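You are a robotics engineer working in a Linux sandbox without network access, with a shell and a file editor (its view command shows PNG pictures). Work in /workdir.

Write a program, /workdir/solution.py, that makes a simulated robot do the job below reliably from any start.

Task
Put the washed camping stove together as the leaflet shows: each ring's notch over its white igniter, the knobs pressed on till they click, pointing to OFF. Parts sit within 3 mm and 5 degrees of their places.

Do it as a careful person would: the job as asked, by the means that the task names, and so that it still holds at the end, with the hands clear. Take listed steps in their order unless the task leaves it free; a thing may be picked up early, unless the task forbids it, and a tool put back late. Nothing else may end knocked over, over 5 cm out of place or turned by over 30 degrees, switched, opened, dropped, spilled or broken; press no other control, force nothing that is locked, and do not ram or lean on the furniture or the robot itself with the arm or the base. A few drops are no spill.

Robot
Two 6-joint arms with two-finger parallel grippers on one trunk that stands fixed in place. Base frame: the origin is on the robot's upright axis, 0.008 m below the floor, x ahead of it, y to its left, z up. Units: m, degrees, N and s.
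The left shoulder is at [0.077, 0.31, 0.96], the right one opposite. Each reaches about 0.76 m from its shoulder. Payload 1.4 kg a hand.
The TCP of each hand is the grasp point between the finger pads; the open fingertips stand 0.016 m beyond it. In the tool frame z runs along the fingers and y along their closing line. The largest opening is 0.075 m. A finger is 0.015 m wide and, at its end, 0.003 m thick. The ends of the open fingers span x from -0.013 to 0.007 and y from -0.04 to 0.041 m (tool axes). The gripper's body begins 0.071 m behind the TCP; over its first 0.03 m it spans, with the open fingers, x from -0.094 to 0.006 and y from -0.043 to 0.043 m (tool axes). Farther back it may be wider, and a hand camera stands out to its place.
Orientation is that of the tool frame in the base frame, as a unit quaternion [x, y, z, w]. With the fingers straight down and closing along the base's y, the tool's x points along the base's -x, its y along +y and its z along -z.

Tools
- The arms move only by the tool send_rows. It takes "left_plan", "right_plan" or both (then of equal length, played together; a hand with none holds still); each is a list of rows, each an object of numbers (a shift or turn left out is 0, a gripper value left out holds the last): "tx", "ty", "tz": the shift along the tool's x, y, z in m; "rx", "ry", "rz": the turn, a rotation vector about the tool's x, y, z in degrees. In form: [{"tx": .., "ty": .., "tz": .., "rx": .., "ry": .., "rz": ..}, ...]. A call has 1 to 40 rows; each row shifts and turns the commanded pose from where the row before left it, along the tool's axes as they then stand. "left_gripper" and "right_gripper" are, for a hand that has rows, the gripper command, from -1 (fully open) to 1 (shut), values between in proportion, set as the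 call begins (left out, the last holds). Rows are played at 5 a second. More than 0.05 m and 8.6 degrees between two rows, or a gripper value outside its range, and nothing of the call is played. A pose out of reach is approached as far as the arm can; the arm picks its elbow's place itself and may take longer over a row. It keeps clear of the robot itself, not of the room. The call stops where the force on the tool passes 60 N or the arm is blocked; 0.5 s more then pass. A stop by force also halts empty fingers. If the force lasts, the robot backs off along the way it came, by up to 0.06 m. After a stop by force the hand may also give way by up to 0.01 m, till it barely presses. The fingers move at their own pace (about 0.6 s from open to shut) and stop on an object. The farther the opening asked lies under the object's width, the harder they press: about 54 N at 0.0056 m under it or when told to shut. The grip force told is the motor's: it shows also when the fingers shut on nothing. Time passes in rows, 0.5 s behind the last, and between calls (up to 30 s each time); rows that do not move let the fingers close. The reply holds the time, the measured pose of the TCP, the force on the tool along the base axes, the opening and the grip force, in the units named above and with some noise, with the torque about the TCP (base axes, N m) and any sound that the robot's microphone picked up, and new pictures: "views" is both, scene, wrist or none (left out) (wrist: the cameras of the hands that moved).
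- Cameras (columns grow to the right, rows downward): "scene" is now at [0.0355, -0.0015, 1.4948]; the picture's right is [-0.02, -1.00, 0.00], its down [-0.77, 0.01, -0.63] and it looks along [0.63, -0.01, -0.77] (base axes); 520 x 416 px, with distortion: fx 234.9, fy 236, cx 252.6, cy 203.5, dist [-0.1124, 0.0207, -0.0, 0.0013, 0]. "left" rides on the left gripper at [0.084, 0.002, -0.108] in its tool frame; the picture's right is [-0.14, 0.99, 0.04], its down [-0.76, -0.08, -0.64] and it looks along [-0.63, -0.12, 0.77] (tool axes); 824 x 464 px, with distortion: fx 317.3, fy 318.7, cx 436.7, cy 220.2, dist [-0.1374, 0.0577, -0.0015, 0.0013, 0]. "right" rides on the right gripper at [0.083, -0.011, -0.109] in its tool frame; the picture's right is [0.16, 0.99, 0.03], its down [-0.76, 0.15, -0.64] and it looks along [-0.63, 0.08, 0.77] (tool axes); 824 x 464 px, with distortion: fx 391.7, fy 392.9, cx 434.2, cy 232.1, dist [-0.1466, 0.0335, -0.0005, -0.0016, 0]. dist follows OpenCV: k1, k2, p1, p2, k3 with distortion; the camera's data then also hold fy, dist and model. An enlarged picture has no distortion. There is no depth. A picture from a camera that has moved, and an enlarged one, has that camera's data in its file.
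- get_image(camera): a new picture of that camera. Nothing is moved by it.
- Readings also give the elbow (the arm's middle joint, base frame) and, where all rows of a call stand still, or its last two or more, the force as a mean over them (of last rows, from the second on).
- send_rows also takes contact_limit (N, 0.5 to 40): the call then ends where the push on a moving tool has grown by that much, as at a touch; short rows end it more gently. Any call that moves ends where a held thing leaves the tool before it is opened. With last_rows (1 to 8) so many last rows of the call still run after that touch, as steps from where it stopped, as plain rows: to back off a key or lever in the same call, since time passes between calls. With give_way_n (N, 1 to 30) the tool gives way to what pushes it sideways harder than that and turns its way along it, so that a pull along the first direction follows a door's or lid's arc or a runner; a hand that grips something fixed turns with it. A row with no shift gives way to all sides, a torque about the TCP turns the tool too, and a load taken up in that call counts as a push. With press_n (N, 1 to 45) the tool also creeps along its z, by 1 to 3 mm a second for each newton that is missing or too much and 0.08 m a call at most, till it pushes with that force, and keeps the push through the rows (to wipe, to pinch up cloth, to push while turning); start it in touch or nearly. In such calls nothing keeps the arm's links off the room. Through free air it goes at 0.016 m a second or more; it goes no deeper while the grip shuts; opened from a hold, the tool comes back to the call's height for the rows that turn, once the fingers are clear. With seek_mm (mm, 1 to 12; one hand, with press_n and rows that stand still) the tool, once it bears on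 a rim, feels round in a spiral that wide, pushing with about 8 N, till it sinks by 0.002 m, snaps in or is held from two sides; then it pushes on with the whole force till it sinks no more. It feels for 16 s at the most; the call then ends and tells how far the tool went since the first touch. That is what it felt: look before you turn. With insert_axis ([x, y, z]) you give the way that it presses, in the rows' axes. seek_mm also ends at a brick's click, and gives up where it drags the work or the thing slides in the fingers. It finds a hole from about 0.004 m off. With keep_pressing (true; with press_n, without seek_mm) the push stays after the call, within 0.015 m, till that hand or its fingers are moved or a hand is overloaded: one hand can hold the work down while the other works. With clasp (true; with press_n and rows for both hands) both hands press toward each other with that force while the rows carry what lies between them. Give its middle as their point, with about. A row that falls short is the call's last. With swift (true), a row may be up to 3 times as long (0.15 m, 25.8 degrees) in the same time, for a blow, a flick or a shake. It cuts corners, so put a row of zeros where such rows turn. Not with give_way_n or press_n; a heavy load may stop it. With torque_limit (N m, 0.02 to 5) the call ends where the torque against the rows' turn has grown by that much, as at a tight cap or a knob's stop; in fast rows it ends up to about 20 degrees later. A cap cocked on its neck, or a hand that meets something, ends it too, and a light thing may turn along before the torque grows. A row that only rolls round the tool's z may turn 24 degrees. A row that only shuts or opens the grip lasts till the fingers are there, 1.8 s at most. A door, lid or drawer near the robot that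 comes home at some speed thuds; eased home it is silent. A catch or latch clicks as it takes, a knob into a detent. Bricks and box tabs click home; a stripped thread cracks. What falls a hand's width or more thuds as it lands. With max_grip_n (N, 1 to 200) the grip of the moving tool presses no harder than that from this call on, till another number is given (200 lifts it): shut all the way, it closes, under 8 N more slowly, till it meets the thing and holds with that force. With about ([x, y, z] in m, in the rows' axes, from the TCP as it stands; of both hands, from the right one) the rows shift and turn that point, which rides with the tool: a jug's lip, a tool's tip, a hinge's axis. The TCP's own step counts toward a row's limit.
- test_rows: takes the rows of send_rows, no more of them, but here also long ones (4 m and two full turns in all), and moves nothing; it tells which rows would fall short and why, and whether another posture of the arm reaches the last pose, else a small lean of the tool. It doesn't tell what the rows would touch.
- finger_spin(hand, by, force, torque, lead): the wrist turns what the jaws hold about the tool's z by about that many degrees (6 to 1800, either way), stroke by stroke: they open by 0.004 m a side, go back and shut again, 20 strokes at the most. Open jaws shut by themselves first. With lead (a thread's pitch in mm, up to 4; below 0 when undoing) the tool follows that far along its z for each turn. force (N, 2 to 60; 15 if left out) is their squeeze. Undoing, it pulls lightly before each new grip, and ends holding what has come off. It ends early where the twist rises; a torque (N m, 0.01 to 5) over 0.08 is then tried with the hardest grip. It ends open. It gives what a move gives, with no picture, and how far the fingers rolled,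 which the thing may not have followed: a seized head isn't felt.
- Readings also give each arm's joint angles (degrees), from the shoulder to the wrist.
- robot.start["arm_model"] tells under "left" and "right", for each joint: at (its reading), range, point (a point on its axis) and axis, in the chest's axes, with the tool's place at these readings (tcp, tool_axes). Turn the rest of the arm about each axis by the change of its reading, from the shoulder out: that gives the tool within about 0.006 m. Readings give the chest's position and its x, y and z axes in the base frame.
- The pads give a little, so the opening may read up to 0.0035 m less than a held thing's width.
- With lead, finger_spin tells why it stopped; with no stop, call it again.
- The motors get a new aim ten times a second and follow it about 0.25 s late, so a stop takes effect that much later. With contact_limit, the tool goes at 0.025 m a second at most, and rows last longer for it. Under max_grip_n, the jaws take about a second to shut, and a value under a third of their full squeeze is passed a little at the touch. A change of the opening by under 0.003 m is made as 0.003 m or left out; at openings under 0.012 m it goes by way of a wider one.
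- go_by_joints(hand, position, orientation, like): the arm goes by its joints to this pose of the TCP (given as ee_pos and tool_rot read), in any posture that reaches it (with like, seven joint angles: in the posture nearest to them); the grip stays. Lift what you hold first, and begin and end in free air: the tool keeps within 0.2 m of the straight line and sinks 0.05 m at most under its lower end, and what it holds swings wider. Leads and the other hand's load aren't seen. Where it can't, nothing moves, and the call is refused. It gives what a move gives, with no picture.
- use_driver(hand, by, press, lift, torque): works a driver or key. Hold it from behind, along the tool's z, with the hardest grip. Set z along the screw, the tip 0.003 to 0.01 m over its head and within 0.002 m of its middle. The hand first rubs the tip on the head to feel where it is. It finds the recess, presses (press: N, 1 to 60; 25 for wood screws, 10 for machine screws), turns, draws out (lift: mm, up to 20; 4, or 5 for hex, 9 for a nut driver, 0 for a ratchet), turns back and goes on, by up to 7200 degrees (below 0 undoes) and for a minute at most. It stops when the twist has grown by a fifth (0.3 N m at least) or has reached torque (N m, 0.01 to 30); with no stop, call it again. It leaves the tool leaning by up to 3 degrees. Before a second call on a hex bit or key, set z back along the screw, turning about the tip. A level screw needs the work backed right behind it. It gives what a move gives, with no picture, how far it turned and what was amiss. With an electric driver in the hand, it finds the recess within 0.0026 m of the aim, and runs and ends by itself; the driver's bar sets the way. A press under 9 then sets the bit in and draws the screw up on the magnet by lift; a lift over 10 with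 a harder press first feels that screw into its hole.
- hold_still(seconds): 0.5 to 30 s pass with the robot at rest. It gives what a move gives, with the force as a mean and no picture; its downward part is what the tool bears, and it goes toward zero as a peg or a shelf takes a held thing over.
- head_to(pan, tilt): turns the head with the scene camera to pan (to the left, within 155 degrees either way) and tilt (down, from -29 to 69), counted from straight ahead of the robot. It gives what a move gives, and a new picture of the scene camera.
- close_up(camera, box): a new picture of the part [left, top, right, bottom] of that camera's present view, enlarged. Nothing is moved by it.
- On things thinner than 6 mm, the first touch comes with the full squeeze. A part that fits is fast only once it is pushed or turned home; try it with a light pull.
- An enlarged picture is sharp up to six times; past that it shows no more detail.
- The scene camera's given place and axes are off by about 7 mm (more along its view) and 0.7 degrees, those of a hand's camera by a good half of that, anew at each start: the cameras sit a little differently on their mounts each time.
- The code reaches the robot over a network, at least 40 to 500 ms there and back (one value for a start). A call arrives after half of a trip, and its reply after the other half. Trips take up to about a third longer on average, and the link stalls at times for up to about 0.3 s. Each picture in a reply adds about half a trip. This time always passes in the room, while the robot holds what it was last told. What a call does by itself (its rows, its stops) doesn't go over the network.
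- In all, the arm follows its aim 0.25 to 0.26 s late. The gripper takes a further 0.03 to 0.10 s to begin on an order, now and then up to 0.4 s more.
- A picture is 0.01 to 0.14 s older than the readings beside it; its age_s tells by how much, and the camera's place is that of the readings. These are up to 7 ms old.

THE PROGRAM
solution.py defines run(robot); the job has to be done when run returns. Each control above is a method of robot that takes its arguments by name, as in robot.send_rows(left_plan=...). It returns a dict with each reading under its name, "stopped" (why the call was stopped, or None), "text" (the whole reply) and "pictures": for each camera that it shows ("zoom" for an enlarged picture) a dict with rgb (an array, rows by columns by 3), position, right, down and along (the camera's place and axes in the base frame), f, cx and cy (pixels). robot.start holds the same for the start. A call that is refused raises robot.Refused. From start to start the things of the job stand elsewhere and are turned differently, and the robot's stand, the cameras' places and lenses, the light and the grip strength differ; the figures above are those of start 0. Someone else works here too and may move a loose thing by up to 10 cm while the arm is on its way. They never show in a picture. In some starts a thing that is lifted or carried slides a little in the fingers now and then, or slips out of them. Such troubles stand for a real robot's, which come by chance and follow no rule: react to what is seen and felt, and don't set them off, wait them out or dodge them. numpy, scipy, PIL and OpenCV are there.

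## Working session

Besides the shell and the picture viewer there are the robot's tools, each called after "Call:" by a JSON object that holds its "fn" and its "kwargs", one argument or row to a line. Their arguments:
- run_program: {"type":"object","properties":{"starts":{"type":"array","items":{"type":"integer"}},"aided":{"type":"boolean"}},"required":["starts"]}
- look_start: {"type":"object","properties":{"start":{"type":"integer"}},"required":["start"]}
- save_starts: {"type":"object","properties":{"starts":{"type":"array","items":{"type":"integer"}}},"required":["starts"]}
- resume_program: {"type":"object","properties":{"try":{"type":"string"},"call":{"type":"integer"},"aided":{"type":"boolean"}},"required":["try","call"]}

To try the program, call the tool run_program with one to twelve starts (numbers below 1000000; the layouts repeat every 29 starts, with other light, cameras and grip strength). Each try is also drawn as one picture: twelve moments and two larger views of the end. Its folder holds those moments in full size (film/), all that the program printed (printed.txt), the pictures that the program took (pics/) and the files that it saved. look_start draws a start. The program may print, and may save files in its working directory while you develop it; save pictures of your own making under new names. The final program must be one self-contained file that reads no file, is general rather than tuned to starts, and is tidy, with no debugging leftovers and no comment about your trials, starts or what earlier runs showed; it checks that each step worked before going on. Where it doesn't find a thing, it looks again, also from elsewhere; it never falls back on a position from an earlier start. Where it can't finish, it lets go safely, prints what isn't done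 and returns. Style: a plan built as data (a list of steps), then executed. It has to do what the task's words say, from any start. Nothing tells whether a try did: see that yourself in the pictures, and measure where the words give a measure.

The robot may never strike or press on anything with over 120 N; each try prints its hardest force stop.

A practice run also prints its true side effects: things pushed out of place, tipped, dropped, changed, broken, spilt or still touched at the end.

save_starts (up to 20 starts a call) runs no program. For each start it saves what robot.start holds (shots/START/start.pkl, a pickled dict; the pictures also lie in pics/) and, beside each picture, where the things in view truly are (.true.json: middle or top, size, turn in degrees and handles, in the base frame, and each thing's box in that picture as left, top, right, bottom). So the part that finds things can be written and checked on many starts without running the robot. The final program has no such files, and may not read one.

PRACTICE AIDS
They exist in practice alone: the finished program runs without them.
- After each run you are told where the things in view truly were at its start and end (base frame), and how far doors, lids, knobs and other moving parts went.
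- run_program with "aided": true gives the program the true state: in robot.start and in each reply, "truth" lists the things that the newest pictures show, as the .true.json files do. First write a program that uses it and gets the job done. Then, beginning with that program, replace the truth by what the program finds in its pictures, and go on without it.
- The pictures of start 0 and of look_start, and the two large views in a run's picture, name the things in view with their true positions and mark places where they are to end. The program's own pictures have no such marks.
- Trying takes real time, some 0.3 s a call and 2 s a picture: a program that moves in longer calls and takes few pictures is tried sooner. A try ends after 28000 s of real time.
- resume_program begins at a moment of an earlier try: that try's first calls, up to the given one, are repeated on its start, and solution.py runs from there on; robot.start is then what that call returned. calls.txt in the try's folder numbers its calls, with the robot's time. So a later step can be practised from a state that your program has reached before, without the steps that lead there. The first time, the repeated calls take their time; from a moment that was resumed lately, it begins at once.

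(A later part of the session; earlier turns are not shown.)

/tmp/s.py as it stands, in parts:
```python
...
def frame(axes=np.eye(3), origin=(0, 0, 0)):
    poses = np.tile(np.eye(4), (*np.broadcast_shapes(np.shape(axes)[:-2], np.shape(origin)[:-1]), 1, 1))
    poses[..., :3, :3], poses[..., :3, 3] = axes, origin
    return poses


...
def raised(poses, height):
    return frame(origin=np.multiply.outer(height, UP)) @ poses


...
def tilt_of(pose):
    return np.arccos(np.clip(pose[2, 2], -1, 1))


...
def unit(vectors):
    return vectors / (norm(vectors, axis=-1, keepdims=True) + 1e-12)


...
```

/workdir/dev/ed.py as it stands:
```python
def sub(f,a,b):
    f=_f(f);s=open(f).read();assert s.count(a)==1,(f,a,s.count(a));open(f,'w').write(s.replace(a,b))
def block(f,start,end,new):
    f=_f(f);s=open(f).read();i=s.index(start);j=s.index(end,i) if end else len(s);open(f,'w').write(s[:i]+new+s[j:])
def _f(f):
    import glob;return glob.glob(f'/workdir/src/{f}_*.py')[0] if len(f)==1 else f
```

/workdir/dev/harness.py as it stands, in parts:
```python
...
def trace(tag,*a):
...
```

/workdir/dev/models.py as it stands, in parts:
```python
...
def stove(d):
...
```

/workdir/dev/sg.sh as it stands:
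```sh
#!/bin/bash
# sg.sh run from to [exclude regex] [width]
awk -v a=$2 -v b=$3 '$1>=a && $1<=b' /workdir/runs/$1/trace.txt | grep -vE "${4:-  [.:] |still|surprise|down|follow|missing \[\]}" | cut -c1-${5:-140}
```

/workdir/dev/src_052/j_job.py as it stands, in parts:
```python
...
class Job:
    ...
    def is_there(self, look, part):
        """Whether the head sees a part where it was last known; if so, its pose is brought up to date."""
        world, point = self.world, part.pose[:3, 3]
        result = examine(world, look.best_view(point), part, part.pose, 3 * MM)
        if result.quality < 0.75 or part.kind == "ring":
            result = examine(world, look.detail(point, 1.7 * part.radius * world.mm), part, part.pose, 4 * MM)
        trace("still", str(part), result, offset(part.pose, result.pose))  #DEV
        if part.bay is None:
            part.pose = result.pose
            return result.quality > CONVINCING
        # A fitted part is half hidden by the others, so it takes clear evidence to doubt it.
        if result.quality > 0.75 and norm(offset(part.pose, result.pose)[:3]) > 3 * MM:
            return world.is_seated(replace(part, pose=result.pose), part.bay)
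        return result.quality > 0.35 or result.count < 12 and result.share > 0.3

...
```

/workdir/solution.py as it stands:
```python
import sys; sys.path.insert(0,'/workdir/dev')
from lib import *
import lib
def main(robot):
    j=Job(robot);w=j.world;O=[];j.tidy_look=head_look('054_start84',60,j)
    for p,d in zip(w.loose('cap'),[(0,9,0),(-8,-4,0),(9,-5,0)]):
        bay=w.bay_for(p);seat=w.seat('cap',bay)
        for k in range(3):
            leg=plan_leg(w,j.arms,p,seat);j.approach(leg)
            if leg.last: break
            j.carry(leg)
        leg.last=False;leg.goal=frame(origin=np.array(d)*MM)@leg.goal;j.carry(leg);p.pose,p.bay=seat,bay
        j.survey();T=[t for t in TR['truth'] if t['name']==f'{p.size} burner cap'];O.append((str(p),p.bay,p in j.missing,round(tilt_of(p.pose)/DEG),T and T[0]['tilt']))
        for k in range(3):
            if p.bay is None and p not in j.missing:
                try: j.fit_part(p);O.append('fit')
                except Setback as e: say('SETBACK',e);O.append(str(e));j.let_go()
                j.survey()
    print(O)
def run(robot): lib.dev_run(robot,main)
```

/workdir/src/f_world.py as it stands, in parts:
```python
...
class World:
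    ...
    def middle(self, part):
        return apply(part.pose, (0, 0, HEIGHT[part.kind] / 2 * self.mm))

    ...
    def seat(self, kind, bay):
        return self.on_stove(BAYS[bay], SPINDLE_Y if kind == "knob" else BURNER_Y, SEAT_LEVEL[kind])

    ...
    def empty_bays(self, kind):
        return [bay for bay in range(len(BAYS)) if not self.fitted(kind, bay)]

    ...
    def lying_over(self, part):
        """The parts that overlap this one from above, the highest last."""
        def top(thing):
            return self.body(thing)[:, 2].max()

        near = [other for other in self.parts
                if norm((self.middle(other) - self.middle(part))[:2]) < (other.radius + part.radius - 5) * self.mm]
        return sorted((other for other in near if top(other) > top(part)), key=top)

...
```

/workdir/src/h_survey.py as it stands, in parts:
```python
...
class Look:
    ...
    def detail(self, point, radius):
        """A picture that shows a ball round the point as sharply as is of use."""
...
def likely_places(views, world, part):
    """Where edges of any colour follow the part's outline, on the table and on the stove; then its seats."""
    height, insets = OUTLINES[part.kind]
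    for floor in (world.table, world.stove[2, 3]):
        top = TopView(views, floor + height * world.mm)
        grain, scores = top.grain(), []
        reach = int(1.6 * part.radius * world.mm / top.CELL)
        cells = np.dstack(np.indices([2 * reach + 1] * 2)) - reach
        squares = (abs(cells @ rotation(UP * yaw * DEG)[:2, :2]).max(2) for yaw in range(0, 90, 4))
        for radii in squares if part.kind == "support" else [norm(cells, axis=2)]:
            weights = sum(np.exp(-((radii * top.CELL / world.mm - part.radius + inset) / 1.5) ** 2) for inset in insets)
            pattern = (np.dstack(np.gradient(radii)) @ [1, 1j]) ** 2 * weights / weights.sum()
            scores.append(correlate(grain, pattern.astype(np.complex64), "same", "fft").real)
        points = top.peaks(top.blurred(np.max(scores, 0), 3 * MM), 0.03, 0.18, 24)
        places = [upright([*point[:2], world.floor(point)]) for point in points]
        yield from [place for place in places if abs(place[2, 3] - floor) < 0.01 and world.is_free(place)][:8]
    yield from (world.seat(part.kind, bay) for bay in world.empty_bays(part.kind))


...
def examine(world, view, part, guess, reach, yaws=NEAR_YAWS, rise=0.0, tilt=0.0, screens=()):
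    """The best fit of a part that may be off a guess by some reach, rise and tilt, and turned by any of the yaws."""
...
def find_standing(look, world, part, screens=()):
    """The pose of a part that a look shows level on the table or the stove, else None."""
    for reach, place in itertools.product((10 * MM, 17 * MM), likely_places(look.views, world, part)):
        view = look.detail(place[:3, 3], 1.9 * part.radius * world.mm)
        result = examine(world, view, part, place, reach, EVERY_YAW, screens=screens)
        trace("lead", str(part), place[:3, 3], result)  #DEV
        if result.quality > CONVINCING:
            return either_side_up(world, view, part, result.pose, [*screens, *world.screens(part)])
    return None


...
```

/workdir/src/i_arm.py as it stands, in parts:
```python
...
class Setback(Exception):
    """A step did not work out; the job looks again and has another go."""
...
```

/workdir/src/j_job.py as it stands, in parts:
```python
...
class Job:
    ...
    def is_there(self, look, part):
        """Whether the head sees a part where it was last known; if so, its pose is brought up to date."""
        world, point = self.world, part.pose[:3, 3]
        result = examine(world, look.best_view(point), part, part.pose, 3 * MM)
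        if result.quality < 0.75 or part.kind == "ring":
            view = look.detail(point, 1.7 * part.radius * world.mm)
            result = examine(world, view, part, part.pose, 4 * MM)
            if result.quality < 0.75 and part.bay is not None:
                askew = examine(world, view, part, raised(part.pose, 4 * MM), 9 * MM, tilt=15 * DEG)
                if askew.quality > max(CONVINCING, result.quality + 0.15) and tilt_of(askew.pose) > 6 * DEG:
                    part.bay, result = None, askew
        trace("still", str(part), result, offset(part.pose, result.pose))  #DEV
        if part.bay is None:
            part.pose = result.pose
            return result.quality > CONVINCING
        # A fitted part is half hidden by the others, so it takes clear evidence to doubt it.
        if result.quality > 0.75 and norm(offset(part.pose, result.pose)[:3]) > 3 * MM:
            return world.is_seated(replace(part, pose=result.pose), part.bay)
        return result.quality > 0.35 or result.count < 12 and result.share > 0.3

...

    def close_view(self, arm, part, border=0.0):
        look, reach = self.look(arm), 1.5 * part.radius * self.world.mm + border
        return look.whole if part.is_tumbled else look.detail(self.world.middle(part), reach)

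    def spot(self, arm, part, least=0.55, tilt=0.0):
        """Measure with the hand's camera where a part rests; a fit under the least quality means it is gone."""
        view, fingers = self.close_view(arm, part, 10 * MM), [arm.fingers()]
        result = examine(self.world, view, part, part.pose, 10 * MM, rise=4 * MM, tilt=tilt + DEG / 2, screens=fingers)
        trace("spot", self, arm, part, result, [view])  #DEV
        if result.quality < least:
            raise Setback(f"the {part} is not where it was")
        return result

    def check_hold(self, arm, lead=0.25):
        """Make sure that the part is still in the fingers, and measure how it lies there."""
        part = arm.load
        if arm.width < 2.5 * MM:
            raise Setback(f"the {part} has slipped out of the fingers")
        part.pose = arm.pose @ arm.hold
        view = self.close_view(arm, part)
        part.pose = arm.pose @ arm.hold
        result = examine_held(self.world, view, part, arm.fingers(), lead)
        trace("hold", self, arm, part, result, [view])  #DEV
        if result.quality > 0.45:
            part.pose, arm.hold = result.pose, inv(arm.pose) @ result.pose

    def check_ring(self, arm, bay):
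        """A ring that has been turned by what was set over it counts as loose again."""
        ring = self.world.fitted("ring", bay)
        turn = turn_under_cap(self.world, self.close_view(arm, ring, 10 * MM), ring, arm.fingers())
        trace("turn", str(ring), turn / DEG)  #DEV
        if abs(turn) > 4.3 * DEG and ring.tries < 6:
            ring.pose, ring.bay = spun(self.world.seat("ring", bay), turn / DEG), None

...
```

```bash
cd /workdir; dev/sg.sh 056_start84 0 620 "  \. |still (kn|su|.*ring)|surprise|follow|missing \[\]|stove [LR]|margin|  : |down|lead.*q 0.[0-4]|news|notch|width|knob|rose|hold|side" 130 | head -60
```

```text
3 spot small cap [sh 0.99 q 0.81 n 68] moved (-2.2 0.1 1.0 0.3 -0.3 -0.0) truth-est [ 1.1 -2.3 -0.7] yaw 0.0 tilt 0/0.2
6 spot small cap [sh 0.77 q 0.59 n 55] moved (0.3 -0.6 0.2 -0.2 0.1 -0.0) truth-est [ 0.8 -1.7 -0.9] yaw 0.0 tilt 0/0.0
32 still small cap [sh 0.09 q 0.05 n 4] (1.9 -4.0 -0.0 0.0 0.0 0.0)
32 still medium cap [sh 1.00 q 0.96 n 32] (0.0 -0.0 -0.0 0.0 0.0 0.0)
32 still large cap [sh 1.00 q 0.96 n 41] (0.0 0.0 -0.0 -0.0 0.0 0.0)
36 lead small cap [0.69 0.24 0.78] [sh 0.80 q 0.76 n 29]
38 leg small ring 1 left lean 34 w 38.0 open 50 head 75 from [0.67 0.22] to [0.53 0.25] last False
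41 spot small ring [sh 0.63 q 0.55 n 68] moved (0.8 -0.2 0.0 -0.1 0.3 -0.1) truth-est [-0.4  0.2 -0.7] yaw 0.1 tilt 0/0.3
41 SETBACK the small ring is not where it was
49 still medium cap [sh 1.00 q 0.97 n 32] (0.0 -0.0 -0.0 0.0 0.0 0.0)
49 still large cap [sh 1.00 q 0.96 n 41] (0.0 -0.0 -0.0 -0.0 0.0 0.0)
54 lead small cap [0.69 0.24 0.78] [sh 0.80 q 0.76 n 29]
55 leg small ring 1 left lean 34 w 38.0 open 50 head 75 from [0.67 0.22] to [0.53 0.25] last False
58 spot small ring [sh 0.63 q 0.55 n 67] moved (0.7 -0.1 0.4 -0.1 0.2 -0.1) truth-est [-0.3  0.2 -1.1] yaw 0.1 tilt 0/0.2
58 SETBACK the small ring is not where it was
66 still medium cap [sh 1.00 q 0.97 n 32] (0.0 0.0 -0.0 0.0 0.0 0.0)
66 still large cap [sh 1.00 q 0.96 n 41] (0.0 0.0 -0.0 -0.0 0.0 0.0)
66 still small cap [sh 1.00 q 0.95 n 16] (0.6 0.3 0.0 -0.0 -0.0 0.0)
69 leg small cap 1 left lean 50 w 42.1 open 54 head -0 from [0.69 0.24] to [0.67 0.22] last True
72 spot small cap [sh 0.10 q 0.05 n 3] moved (5.7 -11.2 -0.2 0.1 0.1 0.0) truth-est [-32.6   1.8  26. ] yaw 0.0 tilt 0/0.0
72 SETBACK the small cap is not where it was
80 still medium cap [sh 1.00 q 0.97 n 32] (0.0 -0.0 -0.0 0.0 0.0 0.0)
80 still large cap [sh 1.00 q 0.96 n 41] (0.0 0.0 -0.0 -0.0 0.0 0.0)
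80 still small cap [sh 1.00 q 0.95 n 16] (-0.1 0.0 0.0 -0.0 -0.0 0.0)
86 spot medium cap [sh 0.96 q 0.85 n 65] moved (-3.1 0.6 1.5 -0.0 -0.5 -0.0) truth-est [ 4.1  1.4 -1. ] yaw 0.0 tilt 0/0.2
89 spot medium cap [sh 0.96 q 0.85 n 65] moved (0.5 -0.3 -0.6 -0.0 -0.1 -0.0) truth-est [ 3.6  1.7 -0.5] yaw 0.0 tilt 0/0.2
117 spot medium cap [sh 0.99 q 0.82 n 68] moved (0.9 -2.3 1.6 -0.1 -0.2 -0.0) truth-est [ 2.7  3.7 -1.4] yaw 0.0 tilt 0/0.2
120 spot medium cap [sh 0.97 q 0.79 n 68] moved (0.2 0.3 0.3 0.1 0.0 0.0) truth-est [ 2.5  3.3 -1.7] yaw 0.0 tilt 0/0.2
145 still medium cap [sh 1.00 q 0.93 n 25] (1.6 1.1 -0.0 -0.0 0.0 -0.0)
145 still large cap [sh 1.00 q 0.96 n 41] (0.0 -0.0 -0.0 -0.0 0.0 0.0)
145 still small cap [sh 1.00 q 0.95 n 16] (-0.0 -0.0 0.0 -0.0 -0.0 0.0)
150 spot large cap [sh 0.96 q 0.84 n 65] moved (-1.5 -0.9 1.1 0.1 -0.5 -0.0) truth-est [ 1.4 -0.1 -0.5] yaw 0.0 tilt 0/0.1
153 spot large cap [sh 1.00 q 0.80 n 70] moved (-0.4 -1.1 0.8 -0.2 0.3 -0.0) truth-est [ 1.7  0.9 -1.3] yaw 0.0 tilt 0/0.3
179 still medium cap [sh 1.00 q 0.93 n 25] (1.6 1.1 -0.0 -0.0 0.0 -0.0)
180 still large cap [sh 0.32 q 0.18 n 21] (-3.2 -1.7 -0.0 -0.0 0.0 -0.0)
180 still small cap [sh 1.00 q 0.95 n 16] (-0.0 -0.0 0.0 -0.0 -0.0 0.0)
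184 lead large cap [0.71 0.06 0.78] [sh 0.70 q 0.66 n 29]
185 leg large ring 2 left lean 50 w 54.1 open 66 head 60 from [0.68 0.06] to [0.56 0.11] last False
188 spot large ring [sh 0.68 q 0.58 n 102] moved (0.3 0.7 0.6 -0.0 0.1 0.2) truth-est [ 0.6  0.9 -1.3] yaw -0.2 tilt 0/0.1
191 spot large ring [sh 0.79 q 0.65 n 100] moved (3.6 -1.1 -1.1 -0.1 0.1 -0.1) truth-est [-3.   2.  -0.2] yaw -0.1 tilt 0/0.2
225 spot large ring [sh 0.99 q 0.91 n 152] moved (4.4 5.7 -0.7 -0.0 -0.0 -3.8) truth-est [-0.5 -0.1 -0.4] yaw -0.0 tilt 0/0.0
225 leg large ring 2 left lean 27 w 54.1 open 66 head 135 from [0.57 0.11] to [0.45 0.02] last False
228 spot large ring [sh 0.99 q 0.89 n 151] moved (-0.7 0.4 0.3 0.0 -0.1 0.1) truth-est [ 0.2 -0.5 -0.7] yaw -0.1 tilt 0/0.1
231 spot large ring [sh 0.99 q 0.89 n 152] moved (-0.0 0.1 0.0 0.0 -0.0 -0.0) truth-est [ 0.3 -0.6 -0.7] yaw -0.1 tilt 0/0.1
256 spot large ring [sh 1.00 q 0.90 n 153] moved (1.4 -1.1 0.5 0.1 -0.1 0.0) truth-est [ 2.1 -0.2 -0.3] yaw 0.1 tilt 0/0.1
256 leg large cap 2 left lean 55 w 58.1 open 70 head -0 from [0.72 0.06] to [0.68 0.06] last True
259 spot large cap [sh 0.16 q 0.11 n 8] moved (8.4 -4.1 2.2 -0.2 0.1 0.0) truth-est [-116.5   -4.2    1.6] yaw 0.0 tilt 0/0.2
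259 SETBACK the large cap is not where it was
267 still medium cap [sh 1.00 q 0.93 n 25] (1.6 1.1 -0.0 -0.0 0.0 -0.0)
267 still small cap [sh 1.00 q 0.95 n 16] (-0.0 0.0 0.0 -0.0 -0.0 0.0)
268 still large cap [sh 0.06 q 0.03 n 2] (4.5 3.2 0.0 0.0 0.0 0.0)
272 lead large cap [0.61 0.05 0.78] [sh 0.90 q 0.78 n 59]
274 leg large cap 2 left lean 50 w 58.1 open 70 head -0 from [0.61 0.05] to [0.68 0.06] last True
278 spot large cap [sh 0.81 q 0.69 n 56] moved (0.8 -0.3 -0.2 -0.1 -0.4 0.0) truth-est [-0.4  1.  -0.8] yaw 0.0 tilt 0/0.2
281 spot large cap [sh 0.55 q 0.28 n 38] moved (-3.5 3.0 0.7 -0.2 -0.1 -0.0) truth-est [ 3.1 -2.  -1.6] yaw 0.0 tilt 0/0.5
314 foot -6.883e-05 (-2.9 1.6 -0.1 0.1 -0.1 -0.3)
320 spot large cap [sh 0.54 q 0.47 n 37] moved (-0.4 1.5 -5.6 -1.6 -6.6 0.1) truth-est [-2.   1.  -1.2] yaw 0.0 tilt 9/6.8
320 SETBACK the large cap is not where it was
328 still medium cap [sh 1.00 q 0.93 n 25] (1.6 1.1 -0.0 -0.0 0.0 -0.0)
328 still small cap [sh 1.00 q 0.95 n 16] (0.0 -0.0 0.0 -0.0 -0.0 0.0)
```

```bash
cd /workdir/dev; python - <<'E'
from ed import *
sub('j','''            view = look.detail(point, 1.7 * part.radius * world.mm)
            result = examine(world, view, part, part.pose, 4 * MM)
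            if result.quality < 0.75 and part.bay is not None:
                askew = examine(world, view, part, raised(part.pose, 4 * MM), 9 * MM, tilt=15 * DEG)
                if askew.quality > max(CONVINCING, result.quality + 0.15) and tilt_of(askew.pose) > 6 * DEG:
                    part.bay, result = None, askew
''','''            result = examine(world, look.detail(point, 1.7 * part.radius * world.mm), part, part.pose, 4 * MM)
''')
sub('h','''on the table and on the stove; then its seats."""''','''on the table and on the stove."""''')
sub('h','''    yield from (world.seat(part.kind, bay) for bay in world.empty_bays(part.kind))
''','')
sub('h','''    """The pose of a part that a look shows level on the table or the stove, else None."""
    for reach, place in itertools.product((10 * MM, 17 * MM), likely_places(look.views, world, part)):
        view = look.detail(place[:3, 3], 1.9 * part.radius * world.mm)
        result = examine(world, view, part, place, reach, EVERY_YAW, screens=screens)
''','''    """The pose of a part that a look shows perched on a seat, or level on the table or the stove, else None."""
    perches = [raised(world.seat(part.kind, bay), 3 * MM) for bay in world.empty_bays(part.kind) if part.tries]
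    leads = [(14 * MM, 15 * DEG * (part.kind == "cap"), perch) for perch in perches]
    leads += itertools.product((10 * MM, 17 * MM), [0], likely_places(look.views, world, part))
    for reach, tilt, place in leads:
        view = look.detail(place[:3, 3], 1.9 * part.radius * world.mm)
        result = examine(world, view, part, place, reach, EVERY_YAW, tilt=tilt, screens=screens)
''')
sub('f','''        near = [other for other in self.parts
                if norm((self.middle(other) - self.middle(part))[:2]) < (other.radius + part.radius - 5) * self.mm]
        return sorted((other for other in near if top(other) > top(part)), key=top)''','''        def covers(other):
            is_near = norm((self.middle(other) - self.middle(part))[:2]) < (other.radius + part.radius - 5) * self.mm
            is_on_burner = other.bay is not None and other.size
            return is_near and top(other) > top(part) and (part.kind == "ring" or not is_on_burner)

        return sorted(filter(covers, self.parts), key=top)''')
sub('j','''    def close_view(self, arm, part, border=0.0):
        look, reach = self.look(arm), 1.5 * part.radius * self.world.mm + border
        return look.whole if part.is_tumbled else look.detail(self.world.middle(part), reach)
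''','''    def close_view(self, look, part, border=10 * MM):
        reach = 1.5 * part.radius * self.world.mm + border
        return look.whole if part.is_tumbled else look.detail(self.world.middle(part), reach)
''')
sub('j','''    def spot(self, arm, part, least=0.55, tilt=0.0):
        """Measure with the hand's camera where a part rests; a fit under the least quality means it is gone."""
        view, fingers = self.close_view(arm, part, 10 * MM), [arm.fingers()]
        result = examine(self.world, view, part, part.pose, 10 * MM, rise=4 * MM, tilt=tilt + DEG / 2, screens=fingers)
        trace("spot", self, arm, part, result, [view])  #DEV
        if result.quality < least:
            raise Setback(f"the {part} is not where it was")
        return result
''','''    def spot(self, arm, part, least=0.55, tilt=0.0):
        """Measure with the hand's camera where a part rests; if on another thing, it is nearer the head than it seemed."""
        look, ray = self.look(arm), unit(self.head.eye - self.world.middle(part))
        for nearer in (0, 0.015, 0.03, 0.045)[:1 if part.is_tumbled else 4]:
            guess = frame(origin=nearer * ray) @ part.pose
            view, fingers = self.close_view(look, replace(part, pose=guess)), [arm.fingers()]
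            result = examine(self.world, view, part, guess, 10 * MM, rise=4 * MM, tilt=tilt + DEG / 2, screens=fingers)
            trace("spot", self, arm, part, result, [view])  #DEV
            if result.quality > (CONVINCING if nearer else least):
                return result
        raise Setback(f"the {part} is not where it was")
''')
sub('j','view = self.close_view(arm, part)\n','view = self.close_view(self.look(arm), part, border=0)\n')
sub('j','self.close_view(arm, ring, 10 * MM)','self.close_view(self.look(arm), ring)')
E
cd ..; sed -i "s/try: j.fit_part(p);/try: assert not w.empty_bays('ring');j.fit_part(p);/" solution.py
```

```text
(no output)
```

Call:
{"fn": "resume_program", "kwargs": {
  "try": "054_start84",
  "call": 372,
  "aided": true
}}

```text
start 84: the program ran to its end; ended at 965 s after 351 calls; force stops 0; side effects: none; picture: runs/057_start84/film.png
truly, at the start (base frame, m): medium burner ring middle [0.421, 0.028, 0.744], turned 84.0 degrees; medium burner cap middle [0.582, -0.278, 0.737], turned 3.0 degrees; pan support middle [0.412, 0.574, 0.754], turned 164.0 degrees; small burner ring middle [0.441, -0.036, 0.744], turned 79.0 degrees; small burner cap middle [0.405, 0.325, 0.737], turned -161.0 degrees; pan support middle [0.641, 0.615, 0.754], turned -14.0 degrees; large burner ring middle [0.458, -0.171, 0.744], turned 75.0 degrees; large burner cap middle [0.429, 0.119, 0.737], turned -91.0 degrees; pan support middle [0.762, -0.124, 0.754], turned 106.0 degrees; stove knob middle [0.409, 0.38, 0.744], turned -117.0 degrees; stove knob middle [0.447, 0.227, 0.744], turned 169.0 degrees; stove knob middle [0.569, -0.154, 0.744], turned 88.0 degrees; camping stove middle [0.63, 0.214, 0.769],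 turned -85.0 degrees
truly, at the end (base frame, m): medium burner cap middle [0.639, 0.37, 0.81], turned 80.0 degrees; pan support middle [0.412, 0.574, 0.754], turned 164.0 degrees; small burner ring middle [0.653, 0.216, 0.798], turned -85.0 degrees; small burner cap middle [0.654, 0.217, 0.81], turned 99.0 degrees; pan support middle [0.641, 0.615, 0.754], turned -14.0 degrees; large burner ring middle [0.667, 0.062, 0.798], turned -84.0 degrees; large burner cap middle [0.667, 0.062, 0.81], turned -144.0 degrees; pan support middle [0.762, -0.124, 0.754], turned 106.0 degrees; stove knob middle [0.409, 0.38, 0.744], turned -117.0 degrees; stove knob middle [0.447, 0.227, 0.744], turned 169.0 degrees; stove knob middle [0.569, -0.154, 0.744], turned 88.0 degrees
[('small cap', None, False, 1, 0), 'fit', ('medium cap', 0, False, 0, 0), ('large cap', None, False, 0, 0), 'the large cap does not go into its place', 'fit']
cpu 29
```

```bash
cd /workdir; dev/sg.sh 057_start84 0 620 "  \. |still (kn|su|.*q 0.9)|surprise|follow|missing \[\]|stove [LR]|margin|  : |down|lead.*q 0.[0-2]|news|notch|knob|rose|hold" 130 | head -60
```

```text
3 spot small cap [sh 0.97 q 0.78 n 67] moved (-2.7 -0.1 1.2 0.2 -0.3 -0.0) truth-est [ 1.6 -2.1 -0.9] yaw 0.0 tilt 0/0.1
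6 spot small cap [sh 0.73 q 0.56 n 52] moved (0.3 -0.4 0.1 -0.2 0.1 -0.0) truth-est [ 1.3 -1.7 -1. ] yaw 0.0 tilt 0/0.1
11 width 0.0406 0.04205
33 still small cap [sh 0.30 q 0.20 n 17] (-3.5 0.5 -0.0 0.0 0.0 0.0)
34 lead small cap [0.65 0.37 0.8 ] [sh 0.60 q 0.45 n 26]
34 lead small cap [0.67 0.22 0.8 ] [sh 0.80 q 0.70 n 46]
34 side 1.184 0.7729
34 still medium ring [sh 0.94 q 0.85 n 109] (-0.6 -0.5 -0.0 -0.0 0.0 -0.1)
35 still large ring [sh 0.96 q 0.87 n 127] (-0.2 0.4 -0.0 -0.0 0.1 0.1)
35 leg small cap 1 left lean 40 w 42.1 open 54 head -0 from [0.68 0.23] to [0.67 0.22] last True
38 spot small cap [sh 0.84 q 0.73 n 59] moved (-1.1 -0.8 3.1 -0.3 -0.4 0.0) truth-est [-2.3 -0.1 -1.1] yaw 0.0 tilt 0/0.3
41 spot small cap [sh 0.86 q 0.74 n 61] moved (-0.4 -0.1 0.2 -0.1 0.2 0.0) truth-est [-1.9 -0.  -1.3] yaw 0.0 tilt 0/0.5
51 width 0.0406 0.04205
72 foot 0.0007629 (1.9 0.2 0.6 -0.1 0.4 -0.0)
78 spot small cap [sh 0.98 q 0.79 n 48] moved (2.7 0.4 0.1 -0.0 0.1 0.0) truth-est [-1.3  0.6 -1. ] yaw 0.0 tilt 0/0.1
78 seated small cap (2.7 0.4 0.1 -0.0 0.1 0.0) True
80 turn small ring -0.1202
86 still medium ring [sh 0.97 q 0.86 n 112] (-0.4 -0.5 -0.0 -0.0 0.0 -0.1)
87 still large ring [sh 0.96 q 0.87 n 127] (-0.2 0.4 -0.0 -0.0 0.1 0.1)
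90 spot medium cap [sh 0.97 q 0.86 n 66] moved (-3.3 0.5 1.6 -0.1 -0.4 -0.0) truth-est [ 4.3  1.6 -1.2] yaw 0.0 tilt 0/0.1
93 spot medium cap [sh 0.97 q 0.85 n 66] moved (0.6 -0.3 -0.8 -0.0 -0.0 -0.0) truth-est [ 3.7  1.9 -0.4] yaw 0.0 tilt 0/0.1
102 width 0.0487 0.05006
123 spot medium cap [sh 0.99 q 0.80 n 68] moved (2.2 -1.9 2.0 -0.1 -0.2 0.0) truth-est [ 2.3  3.3 -1.8] yaw 0.0 tilt 0/0.2
126 spot medium cap [sh 0.96 q 0.77 n 67] moved (-0.2 -0.0 -0.2 -0.0 -0.0 0.0) truth-est [ 2.5  3.3 -1.6] yaw 0.0 tilt 0/0.3
134 width 0.0484 0.05006
155 still large ring [sh 0.96 q 0.87 n 127] (-0.2 0.4 -0.0 -0.0 0.1 0.1)
158 spot large cap [sh 0.96 q 0.84 n 65] moved (-1.5 -0.6 1.4 0.2 -0.4 -0.0) truth-est [ 1.3 -0.5 -0.8] yaw 0.0 tilt 0/0.1
161 spot large cap [sh 0.94 q 0.76 n 66] moved (-0.4 -1.1 0.8 -0.2 0.3 0.0) truth-est [ 1.7  0.6 -1.6] yaw 0.0 tilt 0/0.4
165 width 0.0567 0.05807
188 still large cap [sh 0.10 q 0.06 n 4] (2.8 1.6 -0.0 -0.0 0.0 0.0)
191 lead large cap [0.71 0.06 0.78] [sh 0.69 q 0.65 n 29]
191 side 1.111 0.7016
191 still large ring [sh 0.57 q 0.49 n 76] (-0.1 0.7 -0.0 0.0 -0.0 0.1)
191 leg large cap 2 left lean 55 w 58.1 open 70 head -0 from [0.72 0.06] to [0.68 0.06] last True
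194 spot large cap [sh 0.00 q 0.00 n 0] moved (-8.3 -6.7 -1.7 0.0 0.0 0.0) truth-est [-18.7   5.8  27.5] yaw 0.0 tilt 0/0.1
195 spot large cap [sh 0.25 q 0.20 n 3] moved (-20.7 -2.1 7.0 -0.0 -0.0 -0.0) truth-est [-6.4  1.2 18.8] yaw 0.0 tilt 0/0.1
196 spot large cap [sh 0.74 q 0.63 n 52] moved (-26.2 -2.0 27.4 -0.1 0.2 0.0) truth-est [-0.9  1.  -1.6] yaw 0.0 tilt 0/0.2
199 spot large cap [sh 0.71 q 0.51 n 53] moved (5.5 -0.3 1.5 -0.0 -0.1 0.0) truth-est [-6.4  1.4 -3.1] yaw 0.0 tilt 0/0.1
205 width 0.0564 0.05807
234 seek (4.9 -2.0 6.7 -0.5 -1.8 0.2)
237 foot 0.007826 (2.3 -0.9 6.5 -0.7 -2.5 0.3)
254 seek (3.6 -1.6 5.9 -0.3 -0.7 0.2)
257 foot 0.005947 (1.8 -0.5 5.3 -0.5 -1.2 0.3)
275 seek (3.9 -2.2 5.8 -0.5 -1.1 0.1)
278 foot 0.006541 (2.2 -1.5 5.7 -0.7 -1.6 0.1)
281 SETBACK the large cap does not go into its place
298 lead large cap [0.68 0.06 0.8 ] [sh 1.00 q 0.90 n 66]
298 side 1.233 0.7015
298 leg large cap 2 left lean 50 w 58.1 open 70 head -0 from [0.68 0.06] to [0.68 0.06] last True
301 spot large cap [sh 0.93 q 0.72 n 52] moved (3.9 -0.0 -2.5 0.2 -0.8 -0.0) truth-est [-1.4  1.  -1.2] yaw 0.0 tilt 0/0.2
304 spot large cap [sh 0.98 q 0.70 n 43] moved (3.9 -3.5 -1.5 -0.1 0.5 0.0) truth-est [-5.3  4.6  0.3] yaw 0.0 tilt 0/0.7
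309 width 0.0564 0.05807
338 foot 0.001146 (1.9 -0.1 0.8 -0.5 -0.5 0.0)
344 spot large cap [sh 0.90 q 0.72 n 56] moved (1.9 -0.1 0.2 0.3 0.1 -0.0) truth-est [-1.   0.8 -1.1] yaw 0.0 tilt 0/0.3
344 seated large cap (1.9 -0.1 0.2 0.3 0.1 -0.0) True
346 turn large ring 0.3864
```

```bash
cd /workdir && ls && cat dev/pp.sh && cat dev/ev.sh && wc -l src/* && time dev/pp.sh 0 29 0 0
```

```text
dev
pics
runs
shots
solution.py
src
start0
v
#!/bin/bash
cd /workdir/dev; python p3.py "range($1,$2,2)" $3 $4 > /tmp/a & python p3.py "range($1+1,$2,2)" $3 $4 >/tmp/b; wait; sort -n /tmp/a /tmp/b | grep -E "${5:-.}"
#!/bin/bash
for d in /workdir/runs/$1*; do echo "== $(basename $d)"; grep -E "^[0-9]+ (SETBACK|missing \[.+\]|  : .* tilt ([0-9]{2,3}|[0-9]+/[0-9]{2,3})|turn .* -?[3-9]\.[0-9]*$|seated.*False|Trace)" $d/trace.txt | sed -E 's/truth-est//;s/; the commanded.*//;s/ +/ /g;s/SETBACK //;s/ None//;s/ yaw [-0-9.]+//;s/stopped in row [0-9]+ \(\w+ hand\)//' | awk '{k=substr($0,index($0," "),28)} s[k]++<3' | cut -c1-${2:-110} | head -${3:-30}; done
     6 src/_doc.txt
    97 src/a_geometry.py
    98 src/b_shape.py
   119 src/c_models.py
   246 src/d_vision.py
   116 src/e_kinematics.py
   168 src/f_world.py
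   326 src/g_planning.py
   303 src/h_survey.py
   182 src/i_arm.py
   519 src/j_job.py
  2180 total
0 0 0.96 s1L45r59~L45 legs 18 10
1 1 1.00 s1L55r37 legs 15 6
2 2 1.08 legs 15 6
3 3 1.06 draw39 r0L27^L27 c2! c1! c2! FAIL(small cap [0.5 0.05]) FAIL(large cap [ 0.49 -0.03]) legs 14 17
5 5 1.08 s2R50r37 k1L20^L10 k0L10^L10 legs 17 10
6 6 1.04 s1L60 legs 17 9
7 7 1.07 r0R27^L27 legs 15 6
8 8 1.00 r0R15^L20 legs 14 5
9 9 1.08 r0R20^L20 legs 16 7
10 10 0.97 s2L65r59~L27 legs 16 7
11 11 1.08 r0R10^L40 legs 14 3
12 12 1.08 legs 17 10
13 13 1.05 r1L27^L40 legs 16 8
14 14 0.97 legs 14 4
15 15 1.02 r2L20^R34 legs 15 6
16 16 1.06 legs 14 6
17 17 0.94 s2R55r59~R45 legs 15 6
18 18 1.01 legs 14 4
19 19 1.00 legs 14 4
20 20 1.04 legs 15 6
21 21 1.05 draw38 r1R27^L50 r2L20^R45 r0R27^L45 s1L55r37 legs 17 11
22 22 0.93 legs 17 9
23 23 0.94 legs 14 5
24 24 1.04 legs 16 9
25 25 1.03 k0L0^L10 legs 15 6
26 26 1.00 legs 17 9
27 27 1.05 r0R10^L34 c1R34t legs 13 3
28 28 1.01 legs 14 4
real	1m39.801s
user	3m15.283s
sys	0m2.164s
```

```bash
cd /workdir && cat dev/p3.py && cat dev/lib.py && cat dev/build.py && cat dev/stub.py
```

```text
# offline job at planning level: p3.py seeds move
from lib import *
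import lib,copy
L=pickle.load(open('/workdir/dev/layouts.pkl','rb'));S=pickle.load(open('/workdir/shots/0/start.pkl','rb'))
def _tr(tag,*a):
    if tag=='margin' and a[0]<.0029: TR['job'].o+=f'(m{a[0]*1e3:.0f})'
lib.trace=_tr
class Rb: start=S
class J(Job):
    def travel(s,*a): pass
    def check_ring(s,*a): pass
    def spot(s,a,p,**k): return Fit(p.pose)
    def approach(s,g): return True
    def carry(s,g): s.take(g);s.stand(g);g.part.bay=None
    def take(s,g): s.o+=('*'+g.part.kind[0] if g.part is not s.cur else '')+g.arm.name[0].upper()+str(round(g.grip.lean/DEG))+('t' if g.grip.opening-g.grip.width<.008 else '')+(f'r{g.grip.lever/s.world.mm:.0f}' if g.grip.lever>.036 else '')+('~' if norm(g.source[:3,3]-g.part.pose[:3,3])>.001 else '')
    def stand(s,g): g.part.pose=g.goal;s.o+='^'*int(not g.last and g.goal[2,3]>s.world.table+.02)
    def fit_part(s,p): s.cur=p;s.o+=' '+p.kind[0]+str(s.world.bay_for(p));Job.fit_part(s,p)
def make(seed,move,scale=None):
    rng=np.random.default_rng(seed);W,P,sc=copy.deepcopy(L[seed%29])
    while seed>=1000:
        W2=upright([rng.uniform(.51,.68),rng.uniform(-.08,.29),W[2,3]],rng.uniform(-103,-76)*DEG);Q=[W2@inv(W)@p.pose for p in P]
        if all(.2<min(norm(q[:2,3]-[.077,y]) for y in(.31,-.31))<(.735 if p.kind=='support' else .64) and q[0,3]>.26 for p,q in zip(P,Q)):
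            W=W2
            for p,q in zip(P,Q): p.pose=q
            break
    j=J(Rb);j.missing=[];w=j.world=World(raised(W,.0582*sc),sc,('medium','small','large'),P);j.stove_home=w.stove;j.o=''
    for a in j.arms: a.calibration.errors=rng.normal(size=33)*Calibration.SPREAD*.6
    for p in P:
        if p.kind!='support': p.pose=spun(p.pose,rng.uniform(0,360))
    w.extent=np.vstack([apply(W,level(rectangle(-240,240,-120,120)*w.mm,0))]+[apply(p.pose,level(p.outline*w.mm,0)) for p in w.parts])
    while move:
        p=P[rng.integers(12)];a=rng.uniform(0,7);Q=frame(origin=rng.uniform(.04,.1)*np.array([np.cos(a),np.sin(a),0]))@p.pose
        if w.gaps(apply(Q,level(np.r_[p.outline,p.outline/2],3)*w.mm),p).min()>.005: p.pose=Q;j.o+=f'[{p}]';break
    if not j.is_in_reach(): d=j.overreach()[2];w.move_stove(frame(origin=d)@w.stove);j.o+=f'draw{norm(d)*1e3:.0f}'
    for p in P:
        while 'draw' in j.o and replace(w,parts=[]).gaps(apply(p.pose,level(p.outline,15)*w.mm)).min()<.003: p.pose=frame(origin=unit(d)*.001)@p.pose
    return j
def play(j):
    for kind in KINDS:
        for i in range(3):
            try:
                while j.world.loose(kind): j.fit_next(kind)
                break
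            except Setback: j.o+='!'
        else:
            for p in j.world.loose(kind):
                j.o+=f' FAIL({p} {p.pose[:2,3]})'
                if os.environ.get('WHY'): import why;why.why(j,p,j.world.bay_for(p))
                b=j.world.bay_for(p);p.pose,p.bay=j.world.seat(kind,b),b
if __name__=='__main__':
  for seed in eval(sys.argv[1]):
    if seed%29 not in L: continue
    t=time.time();j=make(seed,int(sys.argv[2]),float(sys.argv[3]) if len(sys.argv)>3 else None);play(j)
    W=j.o.split();print(seed,seed%29,'%.2f'%j.world.scale,*[x for x in W if not re.fullmatch(r'[a-z]\d([LR]-?\d+){1,2}',x) or re.search('6[05]',x)],f'legs {len(re.findall("[LR]-?[0-9]",j.o))}',round(time.time()-t),flush=True)
import os;os.environ.setdefault("OPENBLAS_NUM_THREADS","1")
import glob,pickle,time,sys,os
sys.path.insert(0,'/workdir/dev')
for _f in sorted(glob.glob('/workdir/src/[a-z]_*.py')): exec(compile(open(_f).read(),_f,'exec'))
from mont import mont
np.set_printoptions(precision=2,suppress=True,linewidth=170)
def show(d): return np.r_[d[:3]*1000,d[3:]/DEG].round(2)
def overlay(view,items,k=1,screens=(),im=None):
    if im is None: im=cv2.resize(view.rgb,None,fx=k,fy=k,interpolation=cv2.INTER_CUBIC).copy()
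    for shape,pose,*col in items:
        p,r=visible_edges(shape,pose,view.eye,[s for s in screens if s[0] is not shape])
        a=view.project(apply(pose,p-r*.3));b=view.project(apply(pose,p+r*.3))
        for u,v in zip(a,b):
            if abs(np.r_[u,v]).max()<3000: cv2.line(im,tuple(((u+.5)*k*16-8).astype(int)),tuple(((v+.5)*k*16-8).astype(int)),col[0] if col else (0,255,0),1,cv2.LINE_AA,4)
    return im
def true_stove(things):
    t=[t for t in things if 'stove'==t['name'].split()[-1]]
    if not t: return None,None
    t=t[0];s=max(t['size'][:2])/.48;z=t['centre'][2]-t['size'][2]/2
    return upright([*t['centre'][:2],z],t['yaw']*DEG)@frame(origin=np.array([0,-.011,.0582])*s),s
import json,PIL.Image
def load_pic(f):
    p=json.load(open(f[:-4]+'.json'));p={k:(np.array(v) if isinstance(v,list) else v) for k,v in p.items()};p['rgb']=np.array(PIL.Image.open(f).convert('RGB'));return p
def true_parts(things):
    return [Part(t['name'].split()[-1],t['name'].split()[0] if 'burner' in t['name'] else '',upright([*t['centre'][:2],t['foot_top_z'][0]],t['yaw']*DEG)) for t in things if t['name'].split()[-1] in KINDS]
exec(compile(open('/workdir/dev/harness.py').read(),'/workdir/dev/harness.py','exec'))
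import glob,re,sys
parts=[open('/workdir/src/_doc.txt').read().strip()]
for f in sorted(glob.glob('/workdir/src/[a-z]_*.py')):
    parts.append(''.join(l for l in open(f) if not l.rstrip().endswith('#DEV')).strip())
src=parts[0]+'\n\n'+'\n\n\n'.join(parts[1:])+'\n'
assert 'trace' not in src
compile(src,'s','exec')
open(sys.argv[1] if len(sys.argv)>1 else '/workdir/solution.py','w').write(src);print(len(src.splitlines()),'lines, longest',max(map(len,src.splitlines())))
import sys; sys.path.insert(0,'/workdir/dev')
import lib
def run(robot): lib.dev_run(robot)
```

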